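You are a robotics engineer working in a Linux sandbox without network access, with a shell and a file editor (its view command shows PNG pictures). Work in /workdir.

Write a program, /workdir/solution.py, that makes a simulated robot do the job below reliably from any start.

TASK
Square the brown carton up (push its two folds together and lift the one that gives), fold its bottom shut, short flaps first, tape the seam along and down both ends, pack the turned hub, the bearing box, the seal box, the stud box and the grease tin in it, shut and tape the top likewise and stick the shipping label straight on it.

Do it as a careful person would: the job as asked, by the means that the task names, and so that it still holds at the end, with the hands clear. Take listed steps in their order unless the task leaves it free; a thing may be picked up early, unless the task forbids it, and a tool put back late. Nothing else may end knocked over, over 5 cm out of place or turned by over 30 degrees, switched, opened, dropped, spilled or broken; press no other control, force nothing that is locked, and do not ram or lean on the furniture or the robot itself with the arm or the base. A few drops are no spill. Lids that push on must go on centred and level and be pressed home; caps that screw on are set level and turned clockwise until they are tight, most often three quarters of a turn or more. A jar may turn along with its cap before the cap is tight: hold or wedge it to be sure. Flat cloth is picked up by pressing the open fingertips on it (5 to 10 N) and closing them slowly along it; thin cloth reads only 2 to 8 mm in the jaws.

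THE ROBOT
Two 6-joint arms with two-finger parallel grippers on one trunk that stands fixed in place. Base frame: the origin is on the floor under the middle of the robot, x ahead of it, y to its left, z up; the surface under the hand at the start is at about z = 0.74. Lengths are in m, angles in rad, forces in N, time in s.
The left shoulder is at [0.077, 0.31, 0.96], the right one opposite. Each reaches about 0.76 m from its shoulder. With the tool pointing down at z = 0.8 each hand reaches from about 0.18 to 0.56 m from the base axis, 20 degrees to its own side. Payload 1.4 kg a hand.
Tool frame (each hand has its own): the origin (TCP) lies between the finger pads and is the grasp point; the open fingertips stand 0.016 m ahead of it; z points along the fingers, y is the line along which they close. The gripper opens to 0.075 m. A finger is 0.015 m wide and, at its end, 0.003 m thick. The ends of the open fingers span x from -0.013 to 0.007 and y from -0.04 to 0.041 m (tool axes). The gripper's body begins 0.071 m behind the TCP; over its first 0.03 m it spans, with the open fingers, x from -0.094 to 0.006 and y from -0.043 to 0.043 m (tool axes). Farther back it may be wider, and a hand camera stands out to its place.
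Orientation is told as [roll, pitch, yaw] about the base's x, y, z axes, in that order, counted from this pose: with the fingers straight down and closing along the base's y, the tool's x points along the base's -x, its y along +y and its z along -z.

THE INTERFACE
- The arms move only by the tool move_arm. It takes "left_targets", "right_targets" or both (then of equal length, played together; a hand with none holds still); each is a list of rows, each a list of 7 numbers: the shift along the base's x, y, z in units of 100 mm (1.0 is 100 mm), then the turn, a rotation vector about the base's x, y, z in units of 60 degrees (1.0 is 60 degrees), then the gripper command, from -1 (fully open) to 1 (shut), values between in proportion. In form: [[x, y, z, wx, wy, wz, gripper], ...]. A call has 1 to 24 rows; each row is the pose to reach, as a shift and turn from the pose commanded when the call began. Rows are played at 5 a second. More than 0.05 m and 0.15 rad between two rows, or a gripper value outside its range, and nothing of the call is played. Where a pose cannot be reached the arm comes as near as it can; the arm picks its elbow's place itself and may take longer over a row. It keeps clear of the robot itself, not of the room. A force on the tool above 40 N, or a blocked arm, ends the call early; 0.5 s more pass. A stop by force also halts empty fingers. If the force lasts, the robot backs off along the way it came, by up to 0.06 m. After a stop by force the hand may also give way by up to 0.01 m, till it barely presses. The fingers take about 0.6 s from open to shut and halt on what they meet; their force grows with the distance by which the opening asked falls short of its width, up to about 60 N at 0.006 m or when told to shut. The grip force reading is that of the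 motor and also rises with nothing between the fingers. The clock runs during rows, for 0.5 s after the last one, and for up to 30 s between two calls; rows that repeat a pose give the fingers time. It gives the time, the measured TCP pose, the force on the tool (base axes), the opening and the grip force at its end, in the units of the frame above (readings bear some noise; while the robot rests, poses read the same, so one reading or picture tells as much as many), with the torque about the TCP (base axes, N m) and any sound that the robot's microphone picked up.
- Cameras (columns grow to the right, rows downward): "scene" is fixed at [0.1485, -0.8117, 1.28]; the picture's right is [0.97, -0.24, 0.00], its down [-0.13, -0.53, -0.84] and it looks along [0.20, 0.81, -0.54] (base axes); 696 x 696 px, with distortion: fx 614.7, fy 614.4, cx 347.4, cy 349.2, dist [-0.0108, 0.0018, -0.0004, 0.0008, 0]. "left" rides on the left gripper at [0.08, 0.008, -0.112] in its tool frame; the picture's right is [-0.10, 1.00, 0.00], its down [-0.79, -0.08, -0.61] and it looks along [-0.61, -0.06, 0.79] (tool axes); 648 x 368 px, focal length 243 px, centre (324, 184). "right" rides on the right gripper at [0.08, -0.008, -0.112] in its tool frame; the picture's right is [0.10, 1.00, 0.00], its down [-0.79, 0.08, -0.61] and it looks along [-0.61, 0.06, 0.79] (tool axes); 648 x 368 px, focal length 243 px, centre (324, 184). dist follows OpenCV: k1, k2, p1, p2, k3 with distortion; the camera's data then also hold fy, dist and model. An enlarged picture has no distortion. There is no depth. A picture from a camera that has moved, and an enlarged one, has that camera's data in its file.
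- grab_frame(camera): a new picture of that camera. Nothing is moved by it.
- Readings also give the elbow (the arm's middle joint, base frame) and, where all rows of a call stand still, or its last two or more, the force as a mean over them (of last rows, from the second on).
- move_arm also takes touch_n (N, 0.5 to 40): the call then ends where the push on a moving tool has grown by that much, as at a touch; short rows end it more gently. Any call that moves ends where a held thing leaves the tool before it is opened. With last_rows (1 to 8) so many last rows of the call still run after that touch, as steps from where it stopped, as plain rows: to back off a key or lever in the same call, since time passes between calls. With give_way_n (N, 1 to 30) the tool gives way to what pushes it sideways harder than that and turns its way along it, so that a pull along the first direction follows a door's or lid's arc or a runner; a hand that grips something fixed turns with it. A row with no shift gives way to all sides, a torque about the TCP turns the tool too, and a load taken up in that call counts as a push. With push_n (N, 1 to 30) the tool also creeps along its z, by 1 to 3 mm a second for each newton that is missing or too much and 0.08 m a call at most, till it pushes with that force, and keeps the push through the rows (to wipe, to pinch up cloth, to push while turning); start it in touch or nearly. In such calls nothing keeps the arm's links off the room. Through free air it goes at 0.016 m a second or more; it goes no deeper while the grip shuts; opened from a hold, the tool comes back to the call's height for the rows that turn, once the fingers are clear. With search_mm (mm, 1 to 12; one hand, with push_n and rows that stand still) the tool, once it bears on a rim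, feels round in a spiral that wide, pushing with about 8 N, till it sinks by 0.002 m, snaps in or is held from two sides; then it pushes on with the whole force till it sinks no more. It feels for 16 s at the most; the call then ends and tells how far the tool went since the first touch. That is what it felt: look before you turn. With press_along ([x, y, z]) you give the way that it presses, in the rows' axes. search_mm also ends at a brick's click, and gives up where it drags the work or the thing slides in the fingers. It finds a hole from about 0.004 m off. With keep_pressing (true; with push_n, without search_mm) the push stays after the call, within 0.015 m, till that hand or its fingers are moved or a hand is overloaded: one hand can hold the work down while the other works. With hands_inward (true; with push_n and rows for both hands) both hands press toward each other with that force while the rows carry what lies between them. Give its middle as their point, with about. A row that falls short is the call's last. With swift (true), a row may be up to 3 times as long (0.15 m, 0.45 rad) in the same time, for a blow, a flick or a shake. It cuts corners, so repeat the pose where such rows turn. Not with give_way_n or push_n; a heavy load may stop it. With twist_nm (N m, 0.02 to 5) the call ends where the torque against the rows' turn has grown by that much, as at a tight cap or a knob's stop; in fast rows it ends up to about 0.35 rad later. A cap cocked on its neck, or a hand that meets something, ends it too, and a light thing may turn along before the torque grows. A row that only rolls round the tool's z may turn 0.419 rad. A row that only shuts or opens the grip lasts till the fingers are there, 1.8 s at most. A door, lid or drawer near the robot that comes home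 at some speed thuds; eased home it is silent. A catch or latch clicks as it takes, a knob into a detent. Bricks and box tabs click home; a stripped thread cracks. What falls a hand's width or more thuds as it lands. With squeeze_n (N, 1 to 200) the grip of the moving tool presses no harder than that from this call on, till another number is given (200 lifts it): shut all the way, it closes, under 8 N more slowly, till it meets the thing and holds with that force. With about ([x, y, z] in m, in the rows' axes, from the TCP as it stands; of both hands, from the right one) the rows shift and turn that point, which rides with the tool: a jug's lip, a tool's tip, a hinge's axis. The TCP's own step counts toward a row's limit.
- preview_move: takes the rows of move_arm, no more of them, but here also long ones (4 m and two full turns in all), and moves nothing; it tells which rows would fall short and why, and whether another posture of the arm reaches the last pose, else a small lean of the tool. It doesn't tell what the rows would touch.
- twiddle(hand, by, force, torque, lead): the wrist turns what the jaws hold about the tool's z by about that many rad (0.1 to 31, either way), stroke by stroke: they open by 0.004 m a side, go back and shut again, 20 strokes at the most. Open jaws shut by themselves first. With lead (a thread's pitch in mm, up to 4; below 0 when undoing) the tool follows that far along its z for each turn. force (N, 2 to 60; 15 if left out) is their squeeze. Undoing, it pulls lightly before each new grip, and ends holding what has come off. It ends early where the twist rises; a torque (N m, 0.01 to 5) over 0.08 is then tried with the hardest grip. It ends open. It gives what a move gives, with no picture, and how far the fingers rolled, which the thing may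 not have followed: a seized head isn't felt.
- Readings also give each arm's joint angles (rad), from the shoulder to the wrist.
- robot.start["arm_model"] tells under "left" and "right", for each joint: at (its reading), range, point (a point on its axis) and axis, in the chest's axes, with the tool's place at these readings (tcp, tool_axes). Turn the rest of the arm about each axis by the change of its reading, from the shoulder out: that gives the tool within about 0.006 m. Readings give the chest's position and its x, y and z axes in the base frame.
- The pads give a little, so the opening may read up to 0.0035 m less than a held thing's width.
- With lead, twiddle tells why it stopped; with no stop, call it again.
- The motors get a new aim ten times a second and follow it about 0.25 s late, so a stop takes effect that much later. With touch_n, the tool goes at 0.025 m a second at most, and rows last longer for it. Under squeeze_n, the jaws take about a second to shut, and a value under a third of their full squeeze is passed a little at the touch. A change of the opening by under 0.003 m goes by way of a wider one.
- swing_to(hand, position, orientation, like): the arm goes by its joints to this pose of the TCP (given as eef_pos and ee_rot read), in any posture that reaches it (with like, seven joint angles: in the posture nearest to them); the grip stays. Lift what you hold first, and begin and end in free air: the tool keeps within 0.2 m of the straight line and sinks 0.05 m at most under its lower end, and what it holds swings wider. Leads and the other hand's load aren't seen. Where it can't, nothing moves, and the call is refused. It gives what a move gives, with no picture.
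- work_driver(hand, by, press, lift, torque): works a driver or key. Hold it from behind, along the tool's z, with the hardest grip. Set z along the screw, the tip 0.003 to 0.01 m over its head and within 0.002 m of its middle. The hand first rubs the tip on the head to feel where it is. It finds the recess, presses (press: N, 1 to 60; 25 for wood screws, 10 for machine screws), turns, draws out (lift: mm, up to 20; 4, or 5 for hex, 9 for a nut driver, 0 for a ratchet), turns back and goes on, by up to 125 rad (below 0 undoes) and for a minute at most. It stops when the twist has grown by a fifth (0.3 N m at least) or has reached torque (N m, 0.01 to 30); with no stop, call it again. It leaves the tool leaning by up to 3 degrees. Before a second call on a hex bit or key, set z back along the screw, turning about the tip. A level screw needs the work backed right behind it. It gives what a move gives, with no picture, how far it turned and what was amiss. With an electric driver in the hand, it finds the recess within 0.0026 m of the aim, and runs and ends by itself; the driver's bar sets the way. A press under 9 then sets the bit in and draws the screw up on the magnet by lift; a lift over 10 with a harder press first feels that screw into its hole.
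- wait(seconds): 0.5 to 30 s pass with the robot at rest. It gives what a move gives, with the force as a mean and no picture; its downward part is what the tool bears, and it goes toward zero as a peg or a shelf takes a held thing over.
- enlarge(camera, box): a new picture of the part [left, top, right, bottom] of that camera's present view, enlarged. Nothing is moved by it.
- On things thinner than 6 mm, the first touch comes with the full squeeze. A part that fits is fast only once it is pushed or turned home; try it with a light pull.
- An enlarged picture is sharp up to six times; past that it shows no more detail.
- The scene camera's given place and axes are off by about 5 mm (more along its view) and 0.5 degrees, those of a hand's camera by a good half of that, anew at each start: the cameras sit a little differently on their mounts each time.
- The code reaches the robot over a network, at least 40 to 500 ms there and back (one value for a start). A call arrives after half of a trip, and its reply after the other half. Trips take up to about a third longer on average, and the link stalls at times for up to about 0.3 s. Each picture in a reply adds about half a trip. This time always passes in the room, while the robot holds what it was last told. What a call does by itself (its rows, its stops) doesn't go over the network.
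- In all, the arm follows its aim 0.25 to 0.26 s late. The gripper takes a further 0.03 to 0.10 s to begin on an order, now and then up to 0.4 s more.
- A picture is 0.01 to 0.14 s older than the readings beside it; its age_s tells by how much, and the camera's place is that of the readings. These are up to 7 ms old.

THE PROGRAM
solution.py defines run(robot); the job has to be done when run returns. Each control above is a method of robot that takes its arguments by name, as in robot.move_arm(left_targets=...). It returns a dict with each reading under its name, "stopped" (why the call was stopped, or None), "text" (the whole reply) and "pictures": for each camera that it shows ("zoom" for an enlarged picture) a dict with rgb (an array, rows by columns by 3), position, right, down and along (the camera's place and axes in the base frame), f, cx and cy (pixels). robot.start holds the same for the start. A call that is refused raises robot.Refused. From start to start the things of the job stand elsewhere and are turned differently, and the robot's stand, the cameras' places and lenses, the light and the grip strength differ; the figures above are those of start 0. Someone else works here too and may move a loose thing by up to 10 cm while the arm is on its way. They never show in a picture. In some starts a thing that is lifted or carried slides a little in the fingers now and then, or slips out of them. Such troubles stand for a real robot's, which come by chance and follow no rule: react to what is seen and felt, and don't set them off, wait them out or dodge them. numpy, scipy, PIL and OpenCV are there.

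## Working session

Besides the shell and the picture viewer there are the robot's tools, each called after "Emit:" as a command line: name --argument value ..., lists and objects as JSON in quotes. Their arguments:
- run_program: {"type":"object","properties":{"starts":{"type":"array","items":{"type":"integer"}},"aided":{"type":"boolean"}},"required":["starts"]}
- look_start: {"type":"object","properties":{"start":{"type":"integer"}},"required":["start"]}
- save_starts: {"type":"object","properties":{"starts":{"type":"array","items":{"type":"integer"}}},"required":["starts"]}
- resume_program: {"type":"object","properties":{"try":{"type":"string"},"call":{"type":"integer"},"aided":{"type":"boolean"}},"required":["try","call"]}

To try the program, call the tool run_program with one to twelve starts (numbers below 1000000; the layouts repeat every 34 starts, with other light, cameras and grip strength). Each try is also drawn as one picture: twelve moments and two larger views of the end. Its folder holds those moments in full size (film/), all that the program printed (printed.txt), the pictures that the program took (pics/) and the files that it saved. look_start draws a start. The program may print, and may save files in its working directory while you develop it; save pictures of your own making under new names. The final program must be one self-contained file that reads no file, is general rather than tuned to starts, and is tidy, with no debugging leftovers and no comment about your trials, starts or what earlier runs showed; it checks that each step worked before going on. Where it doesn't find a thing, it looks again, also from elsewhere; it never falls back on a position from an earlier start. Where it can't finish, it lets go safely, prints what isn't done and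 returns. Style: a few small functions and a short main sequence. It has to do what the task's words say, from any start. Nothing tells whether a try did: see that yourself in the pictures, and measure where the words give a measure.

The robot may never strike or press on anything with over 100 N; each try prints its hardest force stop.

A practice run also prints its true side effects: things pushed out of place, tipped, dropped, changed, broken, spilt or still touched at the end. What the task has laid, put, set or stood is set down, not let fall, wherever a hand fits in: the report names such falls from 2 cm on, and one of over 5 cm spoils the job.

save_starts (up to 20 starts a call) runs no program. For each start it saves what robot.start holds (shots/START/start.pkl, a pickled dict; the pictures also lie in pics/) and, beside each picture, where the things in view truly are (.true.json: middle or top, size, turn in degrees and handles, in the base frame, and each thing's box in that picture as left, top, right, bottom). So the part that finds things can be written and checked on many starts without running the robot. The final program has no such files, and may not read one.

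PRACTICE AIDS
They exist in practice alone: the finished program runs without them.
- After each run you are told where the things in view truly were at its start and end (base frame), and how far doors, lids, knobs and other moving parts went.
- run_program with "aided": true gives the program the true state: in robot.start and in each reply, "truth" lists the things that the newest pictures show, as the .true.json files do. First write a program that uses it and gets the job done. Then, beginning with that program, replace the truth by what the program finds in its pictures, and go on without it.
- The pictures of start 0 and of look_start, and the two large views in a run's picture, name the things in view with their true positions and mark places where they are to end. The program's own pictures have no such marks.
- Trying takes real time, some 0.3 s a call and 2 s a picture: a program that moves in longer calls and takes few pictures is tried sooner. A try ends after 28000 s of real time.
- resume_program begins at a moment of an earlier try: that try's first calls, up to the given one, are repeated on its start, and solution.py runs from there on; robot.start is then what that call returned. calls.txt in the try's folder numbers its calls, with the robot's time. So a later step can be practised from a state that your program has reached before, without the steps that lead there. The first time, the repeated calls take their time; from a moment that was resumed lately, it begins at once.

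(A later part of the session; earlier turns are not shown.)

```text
truly, at the start (base frame, m): brown carton middle [0.539, -0.085, 0.742], turned -95.0 degrees; turned hub middle [0.428, 0.314, 0.755], turned 28.0 degrees; brown carton inside top [0.5, -0.082, 0.818], turned -95.0 degrees; bearing box middle [0.338, -0.024, 0.75], turned 101.0 degrees; seal box middle [0.43, 0.102, 0.751], turned -8.0 degrees; stud box middle [0.404, 0.193, 0.754], turned 85.0 degrees; grease tin middle [0.348, 0.331, 0.753], turned -81.0 degrees; shipping label middle [0.585, 0.205, 0.815], turned -63.0 degrees; brown carton front bottom flap middle [0.456, -0.078, 0.742], turned to 0.0 degrees (shut 90.0, open 0.0); brown carton left bottom flap middle [0.462, -0.049, 0.748], turned to 0.0 degrees (shut 90.0, open 0.0); brown carton back bottom flap middle [0.443, -0.228, 0.751], turned to 0.0 degrees (shut 90.0, open 0.0); brown carton right bottom flap middle [0.445, -0.258, 0.744], turned to -0.0 degrees (shut 90.0, open 0.0); brown carton left wall middle [0.542, -0.055, 0.748], turned to 2.0 degrees (shut 90.0, open 0.0); brown carton back wall middle [0.527, -0.235, 0.751], turned to 178.0 degrees (shut 90.0, open 0.0); brown carton right wall middle [0.524, -0.265, 0.744], turned to 2.0 degrees (shut 90.0, open 0.0); brown carton left top flap middle [0.622, -0.062, 0.748], turned to 0.0 degrees (shut 90.0, open 0.0)
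truly, at the end (base frame, m): brown carton middle [0.502, -0.125, 0.787], turned -42.0 degrees; shipping label middle [0.474, -0.153, 0.835], turned -132.0 degrees; brown carton back top flap middle [0.427, -0.213, 0.833], turned to 89.9 degrees (shut 90.0, open 0.0); brown carton back wall middle [0.402, -0.242, 0.787], turned to 91.3 degrees (shut 90.0, open 0.0); brown carton right top flap middle [0.503, -0.23, 0.829], turned to 90.0 degrees (shut 90.0, open 0.0); brown carton left top flap middle [0.401, -0.137, 0.829], turned to 90.0 degrees (shut 90.0, open 0.0); brown carton front top flap middle [0.477, -0.154, 0.833], turned to 90.3 degrees (shut 90.0, open 0.0); red tape gun middle [0.487, -0.418, 0.769], turned 7.0 degrees; brown carton right wall middle [0.532, -0.255, 0.787], turned to 88.7 degrees (shut 90.0, open 0.0); brown carton back bottom flap middle [0.427, -0.213, 0.742], turned to 90.0 degrees (shut 90.0, open 0.0); brown carton left wall middle [0.372, -0.113, 0.787], turned to 88.7 degrees (shut 90.0, open 0.0); label feeder middle [0.614, 0.219, 0.777], turned -63.0 degrees
truly, parts that move: brown carton front bottom flap turns from 90 (shut) to 0 (open) degrees: 0 at the start, -0.2 to 90.4 on the way, 90 at the end; brown carton left bottom flap turns from 90 (shut) to 0 (open) degrees: 0 at the start, 0 to 152.5 on the way, 89.7 at the end; brown carton back bottom flap turns from 90 (shut) to 0 (open) degrees: 0 at the start, 0 to 90.4 on the way, 90 at the end; brown carton right bottom flap turns from 90 (shut) to 0 (open) degrees: -0 at the start, -0 to 147.4 on the way, 89.7 at the end; brown carton left wall turns from 90 (shut) to 0 (open) degrees: 2 at the start, 2 to 108 on the way, 88.7 at the end; brown carton back wall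 turns from 90 (shut) to 0 (open) degrees: 178 at the start, 45 to 178 on the way, 91.3 at the end; brown carton right wall turns from 90 (shut) to 0 (open) degrees: 2 at the start, 2 to 135 on the way, 88.7 at the end; brown carton left top flap turns from 90 (shut) to 0 (open) degrees: 0 at the start, -69.8 to 141.2 on the way, 90 at the end

start 374: the program ran to its end; ended at 1408 s after 1049 calls; force stops 0; side effects: none; picture: runs/081_start374/film.png
truly, at the start (base frame, m): brown carton middle [0.311, -0.149, 0.742], turned -84.0 degrees; turned hub middle [0.426, 0.008, 0.755], turned 162.0 degrees; brown carton inside top [0.272, -0.153, 0.818], turned -84.0 degrees; bearing box middle [0.262, 0.051, 0.75], turned 85.0 degrees; seal box middle [0.43, 0.105, 0.751], turned -66.0 degrees; stud box middle [0.301, 0.24, 0.754], turned -14.0 degrees; grease tin middle [0.476, 0.255, 0.753], turned 0.0 degrees; shipping label middle [0.532, 0.105, 0.815], turned -76.0 degrees; brown carton left wall middle [0.308, -0.119, 0.748], turned to 2.0 degrees (shut 90.0, open 0.0); brown carton left top flap middle [0.388, -0.111, 0.748], turned to 0.0 degrees (shut 90.0, open 0.0); brown carton left bottom flap middle [0.229, -0.127, 0.748], turned to 0.0 degrees (shut 90.0, open 0.0); brown carton front top flap middle [0.395, -0.14, 0.742], turned to 0.0 degrees (shut 90.0, open 0.0); brown carton front bottom flap middle [0.228, -0.158, 0.742], turned to 0.0 degrees (shut 90.0, open 0.0); brown carton back wall middle [0.327, -0.298, 0.751], turned to 178.0 degrees (shut 90.0, open 0.0); brown carton back top flap middle [0.41, -0.29, 0.751], turned to 0.0 degrees (shut 90.0, open 0.0); brown carton back bottom flap middle [0.244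, -0.307, 0.751], turned to 0.0 degrees (shut 90.0, open 0.0)
truly, at the end (base frame, m): brown carton middle [0.338, -0.207, 0.861], turned -49.0 degrees; turned hub middle [0.374, 0.18, 0.755], turned 121.0 degrees; brown carton inside top [0.396, -0.157, 0.901], turned -49.0 degrees; bearing box middle [0.262, 0.051, 0.75], turned 85.0 degrees; stud box middle [0.301, 0.24, 0.754], turned -14.0 degrees; grease tin middle [0.476, 0.255, 0.753], turned 0.0 degrees; shipping label middle [0.532, 0.105, 0.815], turned -76.0 degrees; brown carton right bottom flap middle [0.444, -0.211, 0.903], turned to 90.2 degrees (shut 90.0, open 0.0); brown carton front bottom flap middle [0.367, -0.182, 0.907], turned to 90.3 degrees (shut 90.0, open 0.0); brown carton right wall middle [0.468, -0.24, 0.861], turned to 88.1 degrees (shut 90.0, open 0.0); brown carton back bottom flap middle [0.429, -0.136, 0.907], turned to 90.2 degrees (shut 90.0, open 0.0); brown carton left bottom flap middle [0.353, -0.108, 0.903], turned to 90.7 degrees (shut 90.0, open 0.0); brown carton front top flap middle [0.339, -0.207, 0.778], turned to 1.2 degrees (shut 90.0, open 0.0); brown carton right top flap middle [0.467, -0.24, 0.782], turned to 0.0 degrees (shut 90.0, open 0.0); brown carton back wall middle [0.458, -0.111, 0.861], turned to 91.9 degrees (shut 90.0, open 0.0); brown carton left wall middle [0.329, -0.078, 0.861], turned to 88.1 degrees (shut 90.0, open 0.0)
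truly, parts that move: brown carton left wall turns from 90 (shut) to 0 (open) degrees: 2 at the start, 2 to 94.2 on the way, 88.1 at the end; brown carton left top flap turns from 90 (shut) to 0 (open) degrees: 0 at the start, 0 to 0 on the way, 0 at the end; brown carton left bottom flap turns from 90 (shut) to 0 (open) degrees: 0 at the start, 0 to 152.6 on the way, 90.7 at the end; brown carton front top flap turns from 90 (shut) to 0 (open) degrees: 0 at the start, -0.3 to 1.3 on the way, 1.2 at the end; brown carton front bottom flap turns from 90 (shut) to 0 (open) degrees: 0 at the start, -0.8 to 90.4 on the way, 90.3 at the end; brown carton back wall turns from 90 (shut) to 0 (open) degrees: 178 at the start, 45 to 178 on the way, 91.9 at the end; brown carton back top flap turns from 90 (shut) to 0 (open) degrees: 0 at the start, -1 to 3 on the way, -1 at the end; brown carton back bottom flap turns from 90 (shut) to 0 (open) degrees: 0 at the start, -1.1 to 90.4 on the way, 90.2 at the end
Interrupted while trying to move the turned hub aside: the turned hub is not in the hand.
Interrupted while trying to move the turned hub aside: the turned hub has been moved.
Interrupted while trying to tape the seam: right hand out of reach, approached as far as the arm can.
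Interrupted while trying to move the tape gun: right hand out of reach, approached as far as the arm can.
Interrupted while trying to move the tape gun: right hand out of reach, approached as far as the arm can.
Interrupted while trying to move the tape gun: right hand out of reach, approached as far as the arm can.
Interrupted while trying to tape the seam: right hand out of reach, approached as far as the arm can.
Interrupted while trying to move the tape gun: right hand out of reach, approached as far as the arm can.
Interrupted while trying to tape the seam: right hand out of reach, approached as far as the arm can.
Interrupted while trying to move the tape gun: right hand out of reach, approached as far as the arm can.
Interrupted while trying to move the tape gun: right hand out of reach, approached as far as the arm can.
Interrupted while trying to tape the seam: right hand out of reach, approached as far as the arm can.
Interrupted while trying to move the tape gun: right hand out of reach, approached as far as the arm can.
Interrupted while trying to tape the seam: right hand out of reach, approached as far as the arm can.
Interrupted while trying to tape the seam: right hand out of reach, approached as far as the arm can.
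Interrupted while trying to move the tape gun: right hand out of reach, approached as far as the arm can.
Interrupted while trying to move the tape gun: right hand out of reach, approached as far as the arm can.
Interrupted while trying to move the tape gun: right hand out of reach, approached as far as the arm can.
Interrupted while trying to move the tape gun: right hand out of reach, approached as far as the arm can.
Stopped: could not tape the seam. Not done: tape the bottom, turn the carton upright, pack the goods, fold the short top flaps, fold the long top flaps, tape the top, stick the label on, put the tape gun back.

start 375: the program ran to its end; ended at 1512 s after 895 calls; force stops 0; side effects: none; picture: runs/081_start375/film.png
truly, at the start (base frame, m): brown carton middle [0.422, -0.204, 0.742], turned -124.0 degrees; turned hub middle [0.276, 0.132, 0.755], turned -112.0 degrees; brown carton inside top [0.389, -0.181, 0.818], turned -124.0 degrees; bearing box middle [0.42, 0.119, 0.75], turned -180.0 degrees; seal box middle [0.285, 0.216, 0.751], turned 161.0 degrees; stud box middle [0.367, 0.0, 0.754], turned -52.0 degrees; grease tin middle [0.547, 0.185, 0.753], turned 9.0 degrees; shipping label middle [0.553, 0.052, 0.815], turned -78.0 degrees; brown carton back bottom flap middle [0.268, -0.281, 0.751], turned to 0.0 degrees (shut 90.0, open 0.0); brown carton front bottom flap middle [0.352, -0.157, 0.742], turned to 0.0 degrees (shut 90.0, open 0.0); brown carton left bottom flap middle [0.373, -0.134, 0.748], turned to 0.0 degrees (shut 90.0, open 0.0); brown carton back wall middle [0.338, -0.328, 0.751], turned to 178.0 degrees (shut 90.0, open 0.0); brown carton right bottom flap middle [0.255, -0.308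, 0.744], turned to -0.0 degrees (shut 90.0, open 0.0); brown carton left wall middle [0.439, -0.179, 0.748], turned to 2.0 degrees (shut 90.0, open 0.0); brown carton right wall middle [0.321, -0.353, 0.744], turned to 2.0 degrees (shut 90.0, open 0.0); brown carton back top flap middle [0.407, -0.375, 0.751], turned to 0.0 degrees (shut 90.0, open 0.0)
truly, at the end (base frame, m): brown carton middle [0.519, -0.092, 0.787], turned -44.0 degrees; shipping label middle [0.489, -0.115, 0.835], turned -133.0 degrees; brown carton back top flap middle [0.441, -0.177, 0.833], turned to 89.8 degrees (shut 90.0, open 0.0); brown carton back wall middle [0.415, -0.205, 0.787], turned to 91.3 degrees (shut 90.0, open 0.0); brown carton right top flap middle [0.516, -0.197, 0.829], turned to 90.0 degrees (shut 90.0, open 0.0); brown carton left top flap middle [0.418, -0.1, 0.829], turned to 90.0 degrees (shut 90.0, open 0.0); brown carton right wall middle [0.544, -0.223, 0.787], turned to 88.7 degrees (shut 90.0, open 0.0); brown carton front top flap middle [0.493, -0.12, 0.833], turned to 90.3 degrees (shut 90.0, open 0.0); brown carton back bottom flap middle [0.441, -0.177, 0.742], turned to 90.0 degrees (shut 90.0, open 0.0); brown carton left wall middle [0.39, -0.074, 0.787], turned to 88.7 degrees (shut 90.0, open 0.0); red tape gun middle [0.481, -0.583, 0.769], turned -13.0 degrees; label feeder middle [0.551, 0.071, 0.777], turned -80.0 degrees
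truly, parts that move: brown carton back bottom flap turns from 90 (shut) to 0 (open) degrees: 0 at the start, 0 to 90.4 on the way, 90 at the end; brown carton front bottom flap turns from 90 (shut) to 0 (open) degrees: 0 at the start, -0.5 to 90.4 on the way, 90 at the end; brown carton left bottom flap turns from 90 (shut) to 0 (open) degrees: 0 at the start, 0 to 152.2 on the way, 89.7 at the end; brown carton back wall turns from 90 (shut) to 0 (open) degrees: 178 at the start, 45 to 178 on the way, 91.3 at the end; brown carton right bottom flap turns from 90 (shut) to 0 (open) degrees: -0 at the start, -0 to 147.8 on the way, 89.7 at the end; brown carton left wall turns from 90 (shut) to 0 (open) degrees: 2 at the start, 2 to 117.4 on the way, 88.7 at the end; brown carton right wall turns from 90 (shut) to 0 (open) degrees: 2 at the start, 2 to 135 on the way, 88.7 at the end; brown carton back top flap turns from 90 (shut) to 0 (open) degrees: 0 at the start, -0.5 to 90.3 on the way, 89.8 at the end
Interrupted while trying to pack the turned hub: the turned hub is not in the hand.
```

```bash
cd /workdir && cmp solution.py old/final_0950.py && tail -25 runs/081_start370/calls.txt | cut -c1-260 && sed -n '/^def until/,/^def /p' solution.py && sed -n '/^def run/,$p' solution.py
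```

```text
381 613.8 s move_arm
382 613.8 s enlarge
383 613.9 s grab_frame
384 615.4 s move_arm
385 616.3 s move_arm
386 617.1 s move_arm
387 618.0 s move_arm
388 618.8 s move_arm
389 619.6 s move_arm
390 621.3 s move_arm
391 622.7 s move_arm
392 622.8 s grab_frame
393 623.6 s move_arm
394 625.3 s move_arm
395 625.4 s enlarge
396 625.5 s grab_frame
397 625.6 s grab_frame
398 629.6 s move_arm
399 630.4 s swing_to
400 631.1 s swing_to
401 631.9 s move_arm
402 634.2 s move_arm
403 635.0 s move_arm
404 640.4 s move_arm
405 642.2 s move_arm
def until(rig, task, done, step, tries=5):
    """Repeat a step till it has done its work."""
    for left in range(tries, -1, -1):
        try:
            if done():
                return
            if left:
                step()
        except Upset as trouble:
            print(f'Interrupted while trying to {task}: {trouble}.')
            withdraw(rig)
            see_carton(rig, rig.carton, *rig.carton.variants())
    raise Stuck(f'could not {task}')


def drag_aim(flat, goal, share, style, z=0.013, press=0.0, pull=0.0):
def run_tape(rig, aside):
    """Run the roller up one end, along the seam and down the other end, and cut the tape there."""
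    L, R = rig.arms
    carton, box, end = rig.carton, rig.carton.spot, (LONG + BOARD) / 2 + 0.012
    a, height, track = box.a, carton.rim + 0.002, carton._replace(spot=box.moved(0, aside))

    def roll(poses, push, *free):
        for pose in poses:
            rig.follow({R: [roller_aim(rig, track, *pose, push)]}, speed=0.05, spin=0.4)
            rig.steer(R, box.n, *free)

    rig.follow({R: [roller_aim(rig, track, end + away, -0.055, 90) for away in (0.018, 0.01)]}, speed=0.06)
    check_droop(rig)
    rig.settle(R, within=0.003)
    roll([(end, z, 90) for z in (-0.055, -0.035, -0.012)], -6 * a, Z)
    roll([(end, 0.004, 90), (end - 0.012, 0.016, 90)], -1.5 * a)
    rig.follow({L: [astride_aim(carton, 0.002, 0.03, 13)]})
    roll([(end - 0.02, 0.012, 90)], -4 * Z, a)
    roll([(0.08, 0.012, 82), (0.055, 0.012, 78), (0.03, 0.012, 78), (0.007, 0.012, 82)], -8 * Z, a)
    rig.follow({L: [astride_aim(carton, 0.005, 0.03), astride_aim(carton, 0.035, 0.03, 0, 0.01),
                    Aim(box(-0.1, 0.09, height + 0.05), steadying_aim(carton).R),
                    Aim(box(-0.03, 0.12, height + 0.05), grip=SHUT)]}, speed=0.12)
    roll([(-0.022, 0.012, 69), (-0.05, 0.012, 55), (-0.075, 0.012, 40)], -8 * Z, a)
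    roll([(-0.09, 0.012, 32), (-0.1, 0.012, 32)], -8 * Z, a)
    roll([(-0.1, 0.014, 28), (-end - 0.01, 0.012, 25)], 0 * a, a, Z)
    rig.follow({L: [steadying_aim(carton, 0.025)]}, speed=0.12)
    rig.settle(L, within=0.003)
    rig.follow({L: [steadying_aim(carton, 0, 15)]}, speed=0.05)
    roll([(-end - 0.01, -0.004, 25), (-end - 0.006, -0.019, 25)], 0 * a, a, Z)
    roll([(-end, -0.019, 25), (-end, -0.015, 25)], 3 * a, Z)
    rig.follow({L: [steadying_aim(carton, 0, 15, 3)]}, speed=0.05)
    roll([(-end, -0.016, 25)], 5 * a, Z)
    roll([(-end, z, 25) for z in (-0.02, -0.029, -0.038)] + [(-end, -0.048, 33)], 7 * a, Z)
    roll([(-end, -0.056, 48), (-end - 0.004, -0.056, 58)], 4 * a, Z)
    rig.follow({L: [steadying_aim(carton, 0, 15)], R: [roller_aim(rig, track, -end - 0.01, -0.056, 62)]}, speed=0.05)
    roll([(-end - 0.03, -0.05, 65), (-end - 0.06, -0.02, 70), (-end - 0.06, 0.04, 70)], 0 * a)
    rig.follow({L: [steadying_aim(carton, 0.004), steadying_aim(carton, 0.05)]}, speed=0.1)
    see_carton(rig, carton.bent(LONGS, 90), carton.bent(LONGS, 50))


def tape_lookouts(rig, near):
    """Aims from which the hands see the carton's top and both its ends."""
    box, top = rig.carton.spot, rig.carton.rim + 0.002
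    poses = ((-0.14, 0.03, 0.06, -10, 25), (0.2, -0.03, 0.08, 135, 20)) if near else ((-0.15, 0.07, 0.09, -20, 30),
                                                                                      (0.19, -0.065, 0.11, 112, 20))
    return {arm: Aim(box(u, v, top + up), facing(box.heading + way, lean), SHUT)
            for arm, (u, v, up, way, lean) in zip(rig.arms, poses)}


def is_taped(rig):
    """Whether the tape is seen along the seam and down both ends; in doubt it is looked at from a second place."""
    views, top = [], rig.carton.rim + 0.002
    for near in (False, True):
        rig.travel(tape_lookouts(rig, near))
        shut = see_carton(rig, *(rig.carton.bent(LONGS, angle) for angle in (90, 50))).bent(LONGS, 90)
        box = shut.spot
        fresh = [rig.eyes.close_up(box(0, 0, top), 0.35), *map(rig.eyes.hand, rig.arms)]
        views += fresh + [aligned(view, shut.solids()) for view in fresh]
        stretches = [([box(u, 0, top) for u in np.linspace(-0.09, 0.09, 10)], Z)]
        stretches += [([box(end * (LONG + BOARD) / 2, 0, top - z) for z in (0.016, 0.026, 0.036)], end * box.a)
                      for end in (1, -1)]
        if min([taped_share(views, np.array(points), normal, box.n)
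                for points, normal in stretches]) > (0.85 if near else 0.95):
            note_carton(rig, shut)
            return True
    return False


def tape(rig):
    def done():
        park(rig, rig.left)
        move_gun(rig, rig.gun_rest)
        return passes and is_taped(rig)

    def step():
        fold_longs(rig)
        bring(rig, rig.taping, 0.016 if passes else 0.03)
        park(rig, rig.left)
        take_gun(rig)
        hold_flaps(rig)
        passes.append((0, 0, -0.01, 0.01)[len(passes) % 4])
        run_tape(rig, passes[-1])
    passes = []
    until(rig, 'tape the seam', done, step, 7)


# ---- The goods ----

Berth = namedtuple('Berth', 'u v z way leans tilt')
BERTHS = {'turned hub': Berth(0, -0.025, 0.003, 180, (0, 12), 0), 'bearing box': Berth(0.06, 0.006, 0.006, 0, (30,), 7),
          'seal box': Berth(-0.06, 0.006, 0.006, 180, (30,), 7), 'stud box': Berth(0, 0.037, 0.005, 180, (0, 11), 16),
          'grease tin': Berth(0.002, 0.027, 0.034, 180, (0, 16), 7)}
WEIGHTS = {'turned hub': 1.8, 'bearing box': 1.2, 'seal box': 0.7, 'stud box': 1.2, 'grease tin': 0.7}
LEANS, SKEWS = (0, 20, 35, 46, 52), (0, 15, -15)
SLIDING = ((25, 0), (38, 0), (44, 0), (52, 0), (50, -90), (50, 90), (62, -90), (62, 90))


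def girth(name):
    return 0.037 if name == 'turned hub' else GOODS[name][1]


def grip_aim(name, spot, lean, up=0.0, slack=0.03):
    """The aim for jaws that close across a good's heading. What goes to the carton's ends juts out ahead."""
    faced, back = facing(spot.heading, lean), 0.0005 * min(lean, BERTHS[name].leans[0])
    return Aim(spot(-back, 0, up + (0.0345 if name == 'turned hub' else 0.024)) + faced @ FINGERTIP, faced,
               jaws(girth(name) + slack))


def hover_aim(name, spot, lean):
    """The aim for a hand whose camera has the good in view."""
    return grip_aim(name, spot.moved(-0.06 * sincos(lean)[0]), lean, 0.07)


def holds(name, spot, skews=(0,)):
    """The spot with all headings at which a hand can close on the good."""
    ways = range(0, 360, 20 if name in ROUND else 180 if name == 'stud box' else 90)
    return [spot.moved(degrees=way + skew) for skew in (skews[:1] if name in ROUND else skews) for way in ways]


def beside(rig, *but):
    """The known things, the carton as its single boards."""
    return rig.others(('carton', *but)) + rig.boards


def handy(rig, arm, name, spots, lean):
    """Of these spots, the first at which an arm can easily hold a good; and that ease."""
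    near, loose = beside(rig, name), beside(rig, name, 'table')

    def eases(spot):
        low = grip_aim(name, spot, lean)
        yield from (rig.ease(arm, aim, near) for aim in (low, grip_aim(name, spot, lean, 0.07)))
        yield 10 * gap(arm.balls(arm.solve(*arm.tool(low))[0], low.grip)[-2:], loose)
        yield rig.ease(arm, hover_aim(name, spot, lean), near)
        yield rig.apart(*(low if each is arm else parked(each) for each in rig.arms)) - 0.65
    return best_of(spots, eases, 0.1)


def taking(rig, arm, name, leans, place=None):
    """The easiest hold and lean with which an arm can take a good where it stands, or at a place; and that ease."""
    def eases(way):
        yield min(handy(rig, arm, name, [way[0]], way[1])[1], 0.1) - 0.0015 * way[2]
    ways = [(spot, lean, abs(skew)) for skew in SKEWS[:1 if name in ROUND else 3]
            for lean in leans for spot in holds(name, place or rig.goods[name], (skew,))]
    (spot, lean, _), ease = best_of(ways, eases, 0.1)
    return spot, lean, ease


def free_spots(rig, name, favoured, taboo=()):
    """Places for a good, well apart from all else, the nearest to a favoured one first."""
    places = within(table_places(0.02), rig.low + 0.042, rig.high - (0.045, 0.05))
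    blocks, taboo = rig.others((name, 'table', 'leaflet')), [*taboo, *rig.barred]
    places = [at for at in places if gap(np.r_[at, 0.058][None], blocks) > 0
              and (not taboo or gap(np.r_[at, 0.046][None], taboo) > 0)]
    return [Spot(at, 0) for at in sorted(places, key=lambda at: np.linalg.norm(at[:2] - favoured))]


def approach_good(rig, arm, name, aim):
    """Bring a hand over a good and make sure that it still stands where it stood."""
    before, other = rig.goods[name], rig.arms[arm is rig.left]
    rig.arrive({other: parked(other), arm: aim}, name,
               lambda: np.linalg.norm(see_good(rig, name, before, arm).at - before.at) > 0.02)
    return rig.goods[name]


def take_good(rig, arm, name, spot, lean):
    now = approach_good(rig, arm, name, hover_aim(name, spot, lean))
    spot = min(holds(name, now if name not in ROUND else Spot(now.at, spot.heading), SKEWS), key=spot.off)
    for up in (0.03, 0.0):
        rig.follow({arm: [grip_aim(name, spot, lean, up)]}, speed=0.1)
        rig.settle(arm, within=0.002)
    rig.go(arm, grip=SHUT, hold=3)
    if not -0.008 < arm.width - girth(name) < (0.016 if name == 'stud box' else 0.006):
        raise Upset(f'the {name} is not in the hand')
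    arm.work_with(FINGERTIP, (WEIGHTS[name], np.zeros(3)), (0, 0, 0.005, 0.035))
    rig.carried = name, spot, lean
    del rig.blocks[name]
    rig.shift(arm, 0.07 * Z, speed=0.12)


def lower_good(rig, arm, aim, over):
    """Lower the held good by aims given for a height and a slack of the jaws; tells how far it stays too high."""
    shut = lambda up: aim(up, 0)._replace(grip=SHUT)
    for up in (over, 0.012):
        rig.follow({arm: [shut(up)]}, speed=0.1)
        rig.settle(arm, within=0.002, tries=3 if up > 0.03 else 1)
    rig.follow({arm: [shut(0.004), shut(-0.003)]}, speed=0.04, hold=1)
    return arm.at[2] - shut(0).at[2]


def release_good(rig, arm, aim, away):
    arm.work_with(FINGERTIP)
    rig.follow({arm: [aim(0, 0)._replace(grip=SHUT)]})
    rig.follow({arm: [aim(0, 0.013)]}, hold=2)
    rig.follow({arm: [aim(0.035, 0.013), away]}, speed=0.1)


def set_down(rig, arm, place=None):
    """Set the held good down on a place; if none is given or something is in the way there, where it was taken."""
    name, taken, lean = rig.carried
    aim = lambda up, slack: grip_aim(name, spot, lean, up, slack)
    for spot in filter(None, (place, taken)):
        rig.travel({arm: aim(0.07, 0)._replace(grip=SHUT)})
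        if lower_good(rig, arm, aim, 0.04) < 0.014 or spot is taken:
            break
        rig.barred.append(place.block((0.01, 0.01, 0.01)))
        rig.shift(arm, 0.07 * Z, speed=0.1)
    release_good(rig, arm, aim, hover_aim(name, spot, lean))
    see_good(rig, name, spot, arm)
    if place and spot is taken:
        for each in [each for each, known in rig.goods.items() if each != name
                     and np.linalg.norm(known.at - place.at) < 0.17]:
            rig.travel({arm: hover_aim(name, place, lean)})
            see_good(rig, each, rig.goods[each].toward(place, 0.5), arm)


def sliding_aims(name, start, goal, faced):
    """The aims that slide a good: a steep fingertip drags it by its top, two also turn it, a flat one pushes it."""
    way, steep = unit(goal.at - start.at), faced[2, 2] < -0.75
    balls, hold = hand_balls(0), GOODS[name][2] * Z if steep else 0.017 * Z
    balls[:, :3] = start.at + (balls[:, :3] - FINGERTIP) @ faced.T
    while not steep and gap(balls + np.r_[hold, 0], [start.block(GOODS[name])]) < 0.008:
        hold = hold - 0.004 * way
    grip = jaws(0.034 * (abs(goal.heading - start.heading) > 20))
    aim = lambda spot, by=0, press=0, pull=0: Aim(spot.at + hold + by, spot.R @ start.R.T @ faced, grip,
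                                                  pull * way - steep * press * Z)
    return [aim(start, 0.04 * Z), aim(start, 0.012 * steep * Z), aim(start, 0, 5), aim(start, 0, 5, 2),
            aim(goal, 0.012 * way, 5, 2),
            aim(goal, 0, 5), aim(goal, 0.003 * Z), aim(goal, 0.06 * Z)]


def slide_way(rig, name):
    """With which arm, held how, and to where a good can best be slid, straight or round a corner; and the ease."""
    spot, near, loose = rig.goods[name], beside(rig, name), beside(rig, name, 'table')

    def eases(way):
        arm, faced, stops = way
        for start, goal in zip((spot, *stops), stops):
            yield 10 * min(*(goal.at[:2] - rig.low), *(rig.high - goal.at[:2])) - 0.3
            if goal not in free:
                free[goal] = clearance([start.toward(goal, share).block(GOODS[name])
                                        for share in (0.35, 0.7, 1)], loose)
            yield 10 * free[goal] + 0.04
            for aim in sliding_aims(name, start, goal, faced)[:5:2]:
                yield rig.ease(arm, aim, near)
                yield 10 * gap(np.r_[aim.at, 0.007][None], loose)
        if goal not in taken:
            taken[goal] = max(taking(rig, taker, name, LEANS, goal)[2] for taker in rig.arms)
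        yield taken[goal]
    shifted = lambda start, far, way: Spot(start.at + far * turn(Z, way) @ X, spot.heading)
    paths, free, taken = [(shifted(spot, far, way),)
                          for far in (0.05, 0.08, 0.11) for way in range(90, 271, 30)], {}, {}
    paths += [(corner, shifted(corner, far, 180)) for aside in (0.06, 0.09, 0.12, 0.17, 0.22)
              for corner in (shifted(spot, aside, 90), shifted(spot, aside, -90)) for far in (0.08, 0.12)]
    ways = [(arm, facing(heading(spot.at - arm.shoulder) + off, *style), stops)
            for stops in paths for style in SLIDING for arm in rig.arms for off in (0, -25, 25)]
    turned = [shifted(spot, far, way).moved(degrees=by)
              for far in (0.02, 0.04) for way in range(0, 360, 45) for by in (50, -50, 70, -70)]
    ways += [(arm, facing(heading(spot.at - arm.shoulder) - 0.5 * (goal.heading - spot.heading), *style), (goal,))
             for goal in turned * (name == 'stud box') for style in SLIDING[:2] for arm in rig.arms]
    failed = lambda way: any(np.abs(way[1] - faced).max() < 0.1 and at.off(spot) < 0.015 for faced, at in rig.slides)
    (arm, faced, stops), ease = best_of([way for way in ways if not failed(way)], eases, 0.07)
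    return arm, faced, stops[0], ease


def slide_good(rig, name):
    """Slide a good that no hand can close on to a better place."""
< truncated lines 309-373 >
...g, arm, name, LEANS)[2] for arm in rig.arms) > 0.04
    return hemmed and max(taking(rig, arm, name, LEANS)[2]
                          for arm in rig.arms) <= 0.04 and clear_spot(rig, name, rig.goods[name])


def hand_over(rig, arm, name, leans):
    """Tells whether an arm can take a good with one of these leans; if not, the good is moved toward where it can."""
    if taking(rig, arm, name, leans)[2] > 0.04:
        return True
    other = rig.arms[arm is rig.left]
    brings = lambda mover, wanted: (taking(rig, mover, name, LEANS)[2] > 0.02
                                    and move_good(rig, mover, name, relay_spots(rig, arm, name, wanted)))
    clears = lambda wanted: arm is rig.right and clear_relay(rig, name, wanted)
    if not (brings(other, leans) or clears(leans) or brings(arm, leans) or clears(LEANS[:4]) or brings(other, LEANS[:4])
            or clear_around(rig, name)):
        slide_good(rig, name)
    return False


def berth_aim(carton, name, lean, up, slack, aside=0.0):
    """The aim for a good over its berth; those at the ends are pushed up to the wall as they come down."""
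    u, v, z, way, leans, tilt = BERTHS[name]
    spot = carton.spot.moved(u + aside, v, way).moved(np.interp(up, (0.004, 0.012), (0.02 * (leans[0] > 0), 0)))
    tilted = turn(carton.spot.a, tilt)
    aim = grip_aim(name, spot, lean, 0, slack)
    rise = z + up + abs(sincos(tilt)[0]) * GOODS[name][1] / 2
    return Aim(spot(0, 0, rise) + tilted @ (aim.at - spot.at), tilted @ aim.R, aim.grip)


def is_packed(rig, name):
    """Whether a good is seen at its berth; in doubt it is looked for from over the carton's middle."""
    R, (u, v, z) = rig.right, BERTHS[name][:3]
    seen = lambda reach: covered_share(rig.eyes.hand(R), name,
                                       around(rig.carton.spot.moved(1.25 * u, v), reach, 0.005), z) > 0.3
    if seen(0.02):
        return True
    rig.travel({R: Aim(rig.carton.spot(0, 0, 0.21), facing(rig.carton.spot.heading + 180, 8), OPEN)})
    see_carton(rig)
    return seen(0.03)


def pack_good(rig, name):
    R, leans = rig.right, BERTHS[name].leans
    for arm in rig.arms:
        if len(arm.held) and not (arm is R and rig.carried[0] == name and rig.carried[2] in leans):
            set_down(rig, arm)
    if not len(R.held):
        until(rig, 'spread the short flaps', lambda: max(rig.carton.flaps[SHORTS]) < -22, lambda: spread(rig), 4)
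        bring(rig, rig.folding)
        if not hand_over(rig, R, name, leans):
            return
        take_good(rig, R, name, *taking(rig, R, name, leans)[:2])
    lean = rig.carried[2]
    rig.travel({R: berth_aim(rig.carton, name, lean, 0.19 - BERTHS[name].z, 0)._replace(grip=SHUT)})
    carton = see_carton(rig)
    park(rig, rig.left)
    for over, aside in ((0.15 - BERTHS[name].z, 0), (0.025, 0.009), (0.025, -0.009), (0.025, 0)):
        aim = lambda up, slack: berth_aim(carton, name, lean, up, slack, aside)
        if lower_good(rig, R, aim, over) < 0.007:
            break
    release_good(rig, R, aim, aim(0.18 - BERTHS[name].z, 0.013))
    if is_packed(rig, name):
        del rig.goods[name]
    else:
        see_good(rig, name, rig.goods[name], R)


def pack(rig):
    for name in BERTHS:
        until(rig, f'pack the {name}', lambda: name not in rig.goods, lambda: pack_good(rig, name), 12)


def stow(rig):
    """Put the goods out of the zones in which the carton is to be worked, and within reach of the left hand."""
    L = rig.left

    def step(name):
        for arm in rig.arms:
            if len(arm.held):
                set_down(rig, arm)
        if hand_over(rig, L, name, LEANS) and not put_aside(rig, name):
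            slide_good(rig, name)

    def clear(name):
        return (name in rig.blocks and clearance([rig.blocks[name]], rig.zones) > 0.002
                and np.linalg.norm((rig.goods[name].at - L.shoulder)[:2]) < 0.665)

    for name in sorted(GOODS, key=lambda name: rig.goods[name].at[0]):
        until(rig, f'move the {name} aside', lambda: clear(name), lambda: step(name), 6)
    rig.zones = []


# ---- The label ----

def pinch_aim(label, z, style, back=0.0, width=0.0):
    """The aim for jaws over and under the label's near end."""
    faced = facing(label.heading + style[0], *style[1:])
    return Aim(label(-0.035, 0, z) - back * unit(faced[:, 2] * (1, 1, 0)), faced, jaws(width))


def label_style(rig, carton):
    """How the left hand can both take the label and lay it on the carton, and how easy that is."""
    L, berth = rig.left, carton.spot.moved(0, LABEL_BERTH)
    near, shut = rig.others(('label', 'feeder', 'carton')), carton.bent(range(4), 90).hull()

    def eases(style):
        yield from (rig.ease(L, pinch_aim(rig.label, LABEL_HEIGHT + up, style, back, 0.03), near + [shut])
                    for up, back in ((0, 0), (0, 0.035), (0.07, 0.03)))
        yield from (rig.ease(L, pinch_aim(berth, carton.rim + 0.006, style, back), near) for back in (0, 0.04))
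    return best_of([(off, lean, roll)
                    for off in (0, -15, 15, -30) for lean in (75, 68, 82) for roll in (-90, 90)], eases, 0.07)


def take_label(rig):
    """Pinch the end that juts out and peel the label off its feeder."""
    L, before = rig.left, rig.label
    park(rig, rig.right)
    rig.travel({L: Aim(before(-0.06, 0, 0.17), facing(heading(before.at - L.shoulder), 35), OPEN)})
    label = see_label(rig, before)
    rig.pinch = label_style(rig, rig.carton)[0]
    aim = lambda up, *how: pinch_aim(label, LABEL_HEIGHT + up, rig.pinch, *how)
    rig.travel({L: aim(0.015, 0.035, 0.03)})
    for back in (0.028, 0):
        rig.follow({L: [aim(0, back, 0.03)]}, speed=0.05)
        rig.settle(L)
    rig.go(L, grip=SHUT, hold=3)
    L.work_with(FINGERTIP, NO_LOAD, [(0, 0, z, 0.035) for z in (0.04, 0.08)])
    rig.follow({L: [aim(0.07, 0.035)]}, speed=0.04)


def lay_label(rig):
    """Lay the label on the far long flap, pin it with the right hand and draw the left one out from under it."""
    L, R = rig.arms
    aim = lambda up, *how: pinch_aim(berth, top + up, rig.pinch, *how)
    top, berth = rig.carton.rim + 0.003, rig.carton.spot.moved(0, LABEL_BERTH)
    watch = Aim(berth(0.07, 0, top + 0.11), facing(berth.heading + 150, 15), SHUT)
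    goal = berth = arrive(rig, {L: aim(0.07), R: watch}).spot.moved(0, LABEL_BERTH)
    rig.follow({L: [aim(0.052)]}, speed=0.1)
    rig.settle(L)
    seen = see_held_label(rig, berth, top + 0.052)
    berth = Spot(goal.at - (seen(-0.035) - berth(-0.035)), 2 * goal.heading - seen.heading)
    for up in (0.045, 0.025, 0.012, 0.004):
        rig.follow({L: [aim(up)]}, speed=0.04)
        rig.settle(L, within=0.002, tries=1)
    rig.follow({R: [Aim(goal(0.025, 0, top + 0.02))]}, speed=0.1)
    rig.settle(R, within=0.002)
    rig.follow({R: [Aim(goal(0.025, 0, top), push=-7 * Z)]}, speed=0.04, hold=2)
    L.work_with(FINGERTIP)
    rig.follow({L: [aim(0.007, 0, 0.008)]}, hold=2)
    rig.follow({L: [aim(0.007, 0.045, 0.008)]}, speed=0.03)
    rig.follow({L: [aim(0.06, 0.07, 0.008)], R: [Aim(goal(0.025, 0, top + 0.02))]}, speed=0.1)
    park(rig, L)


def inspect_label(rig):
    way = heading(rig.carton.spot.at - rig.right.shoulder)
    rig.travel({rig.right: Aim(Spot(rig.carton.spot(0, LABEL_BERTH), way)(-0.04, 0, rig.carton.rim + 0.11),
                               facing(way, 12), SHUT)})
    return see_laid_label(rig)


def smooth_label(rig, label):
    """Stroke the label down from its middle to both ends, along its middle and along its edges."""
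    R = rig.right
    faced = facing(heading(label.at - R.shoulder), 25)
    for v in (0, -0.021, 0.021):
        for way in (-1, 1):
            aim = lambda u, up, press=0: Aim(label(u * way, v, rig.carton.rim + 0.003 + up), faced, SHUT, -press * Z)
            rig.follow({R: [aim(0, 0.015)]}, speed=0.1)
            rig.settle(R, within=0.003)
            rig.follow({R: [aim(0, 0, 8), aim(0.02, 0, 8), aim(0.05, 0, 8), aim(0.05, 0.015)]}, speed=0.04)


def stick_label(rig):
    def lay():
        if not len(rig.left.held):
            bring(rig, station)
            take_label(rig)
        lay_label(rig)
        done.add('laid')

    def smooth():
        smooth_label(rig, inspect_label(rig))
        done.add('smoothed')
    done, station = set(), labelling_station(rig)
    until(rig, 'lay the label on the carton', lambda: 'laid' in done, lay, 4)
    until(rig, 'smooth the label down', lambda: 'smoothed' in done, smooth, 3)
    askew = inspect_label(rig).heading - rig.carton.spot.heading
    if abs(askew) > 8:
        raise Stuck(f'the label is {abs(askew):.0f} degrees askew')


# ---- Where to work ----

SEALED = np.repeat([0.0, 90.0], 4)


def near_spots(x, y, way, ways):
    """Spots round a favoured one, the nearest first."""
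    spots = [Spot((x + dx, y + dy), way + by)
             for dx in np.arange(-0.04, 0.101, 0.02) for dy in np.arange(-0.16, 0.121, 0.02) for by in ways]
    return sorted(spots, key=Spot((x, y), way).off)


def room(rig, blocks):
    """How far (dm) some blocks stay from the things that remain in their places."""
    return 10 * clearance(blocks, rig.others(('table', 'carton', *GOODS)))


def footing(rig, spot):
    """How far (dm) a standing carton stays from the table's near edge."""
    return 10 * (cuboid(spot.block((LONG, WIDE, HIGH)))[:, 0].min() - rig.low[0])


def both_ends_up(spot):
    return Carton(spot, True, 90, np.zeros(8)), Carton(spot, True, 90, SEALED)


def opening_station(rig):
    def eases(spot):
        yield 30 * (min(spot(0.018, -0.132)[0], spot(0.28, -0.03)[0]) - rig.low[0]) - 0.2
        yield from (opening_hands(rig, spot.moved(0, v), gaping)[-1] for gaping, v in ((False, 0), (True, 0.014)))
        yield drag_holds(rig, rig.carton.base, spot)[1] - 0.05
        tube = flat_carton(spot.moved(0, 0.02)).opened(90)
        yield Carry(rig, tube, tube._replace(spot=rig.folding)).ease
    return best_of(near_spots(max(rig.low[0] + 0.15, 0.43), -0.17, -90, (0, -10, 10, -20, 20, -30)), eases, 0.07)[0]


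def folding_station(rig):
    """Where the short flaps are folded and the goods are packed."""
    def eases(spot):
        upturned, upright = both_ends_up(spot)
        yield footing(rig, spot) - 0.08
        yield room(rig, upright.bent(SHORTS, -80).boards()) - 0.1
        yield room(rig, upturned._replace(standing=False).boards()) - 0.05
        yield from (rig.ease(rig.right, berth_aim(upright, name, lean, up, 0), rig.others(['carton', 'table']))
                    for name, berth in BERTHS.items() for lean in berth.leans for up in (0, 0.09))
        for carton, first in ((upright, -60), (upturned, -25)):
            yield from (ease for _, ease in flap_styles(rig, carton, ((first,), (30,), (70,), (140,))).values())
        taped, lying = both_ends_up(rig.taping), upright._replace(standing=False)
        yield from (Carry(rig, *ends).ease for ends in ((lying, upturned), (taped[0], lying), (lying, upright),
                                                        (upright, taped[1]), (upturned, taped[0])))
    return best_of(near_spots(max(rig.low[0] + 0.13, 0.41), -0.17, -85, (0, -10, 10, -20)), eases, 0.06)[0]


def taping_station(rig):
    """Where the long flaps are folded and taped."""
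    L, R = rig.arms

    def eases(spot):
        yield np.interp(footing(rig, spot), (-0.35, -0.25, -0.06), (-0.1, 0.03, 0.06))
        yield room(rig, both_ends_up(spot)[1].boards()) - 0.1
        for carton in both_ends_up(spot)[::-1]:
            near = rig.others(['carton', 'roll', 'handle'])
            yield from (rig.ease(L, aim, near)
                        for aim in (steadying_aim(carton, 0, 15, 3), astride_aim(carton, 0, 0.03, 16)))
            hold_gun(rig, LIFTED)
            rolling = [roller_aim(rig, carton, *pose) for pose in ROLLER_WAY]
            rolling = [rig.ease(R, aim, near)
                       for aim in rolling] + [rig.apart(steadying_aim(carton), aim) - 0.42 for aim in rolling[-3:-1]]
            R.work_with(FINGERTIP)
            rig.grasp = None
            yield from rolling
            yield from (ease for _, ease in long_styles(rig, carton).values())
        yield from (Carry(rig, carton, carton).ease for carton in both_ends_up(spot))
    return best_of(near_spots(max(rig.low[0] + 0.12, 0.4), -0.2, -50, (0, 8, 15, -8)), eases, 0.06)[0]


def labelling_station(rig):
    def eases(spot):
        carton = rig.carton._replace(spot=spot)
        yield footing(rig, spot) + 0.12
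        yield room(rig, carton.boards()) - 0.1
        yield label_style(rig, carton)[1]
        yield Carry(rig, rig.carton, carton).ease
    return best_of(near_spots(*rig.carton.spot.at[:2], rig.carton.spot.heading, (0, -10, 10)), eases, 0.06)[0]


def plan_stations(rig):
    """Choose where to work on the carton, and note the zones that have to be free of goods."""
    with rig.ignoring(GOODS):
        rig.taping = taping_station(rig)
        rig.folding = folding_station(rig)
        rig.opening = opening_station(rig)
    dragged = [rig.carton.base.toward(rig.opening, share).block((0.39, 0.27, 0.1), 0.075) for share in (0.3, 0.6, 1)]
    rig.zones = dragged + [rig.opening.block((0.38, 0.32, 0.1), 0, -0.01), rig.folding.block((0.4, 0.24, 0.1)),
                           rig.taping.block((0.36, 0.22, 0.1))]


# ---- The job ----

def make_room(rig):
    """Put the tape gun and the goods out of the way of the work."""
    rig.gun_rest = gun_rest(rig)
    move_gun(rig, rig.gun_rest)
    plan_stations(rig)
    stow(rig)


def turn_upright(rig):
    for _ in range(2):
        roll_over(rig, rig.folding)


def put_gun_back(rig):
    park(rig, rig.left)
    move_gun(rig, rig.gun_home or rig.gun)


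def let_go(rig):
    """Set down what the hands hold and take them away from the work."""
    with suppress(Stuck, rig.robot.Refused):
        withdraw(rig)
        if rig.grasp:
            lay_gun(rig, rig.gun_rest)
        for arm in rig.arms:
            if len(arm.held):
                set_down(rig, arm)
    with suppress(Stuck, rig.robot.Refused):
        park(rig, *rig.arms)


STEPS = (('find the things', survey),
         ('make room', make_room),
         ('square the carton up', square),
         ('stand it bottom up', lambda rig: roll_over(rig, rig.folding)),
         ('fold the short bottom flaps', fold_shorts),
         ('fold the long bottom flaps', fold_longs),
         ('tape the bottom', tape),
         ('turn the carton upright', turn_upright),
         ('pack the goods', pack),
         ('fold the short top flaps', fold_shorts),
         ('fold the long top flaps', fold_longs),
         ('tape the top', tape),
         ('stick the label on', stick_label),
         ('put the tape gun back', put_gun_back))


def run(robot):
    rig, undone = Rig(robot), [task for task, _ in STEPS]
    try:
        for task, step in STEPS:
            step(rig)
            undone.remove(task)
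    except Exception as trouble:
        print(f'Stopped: {trouble}. Not done: {", ".join(undone)}.')
    let_go(rig)
```

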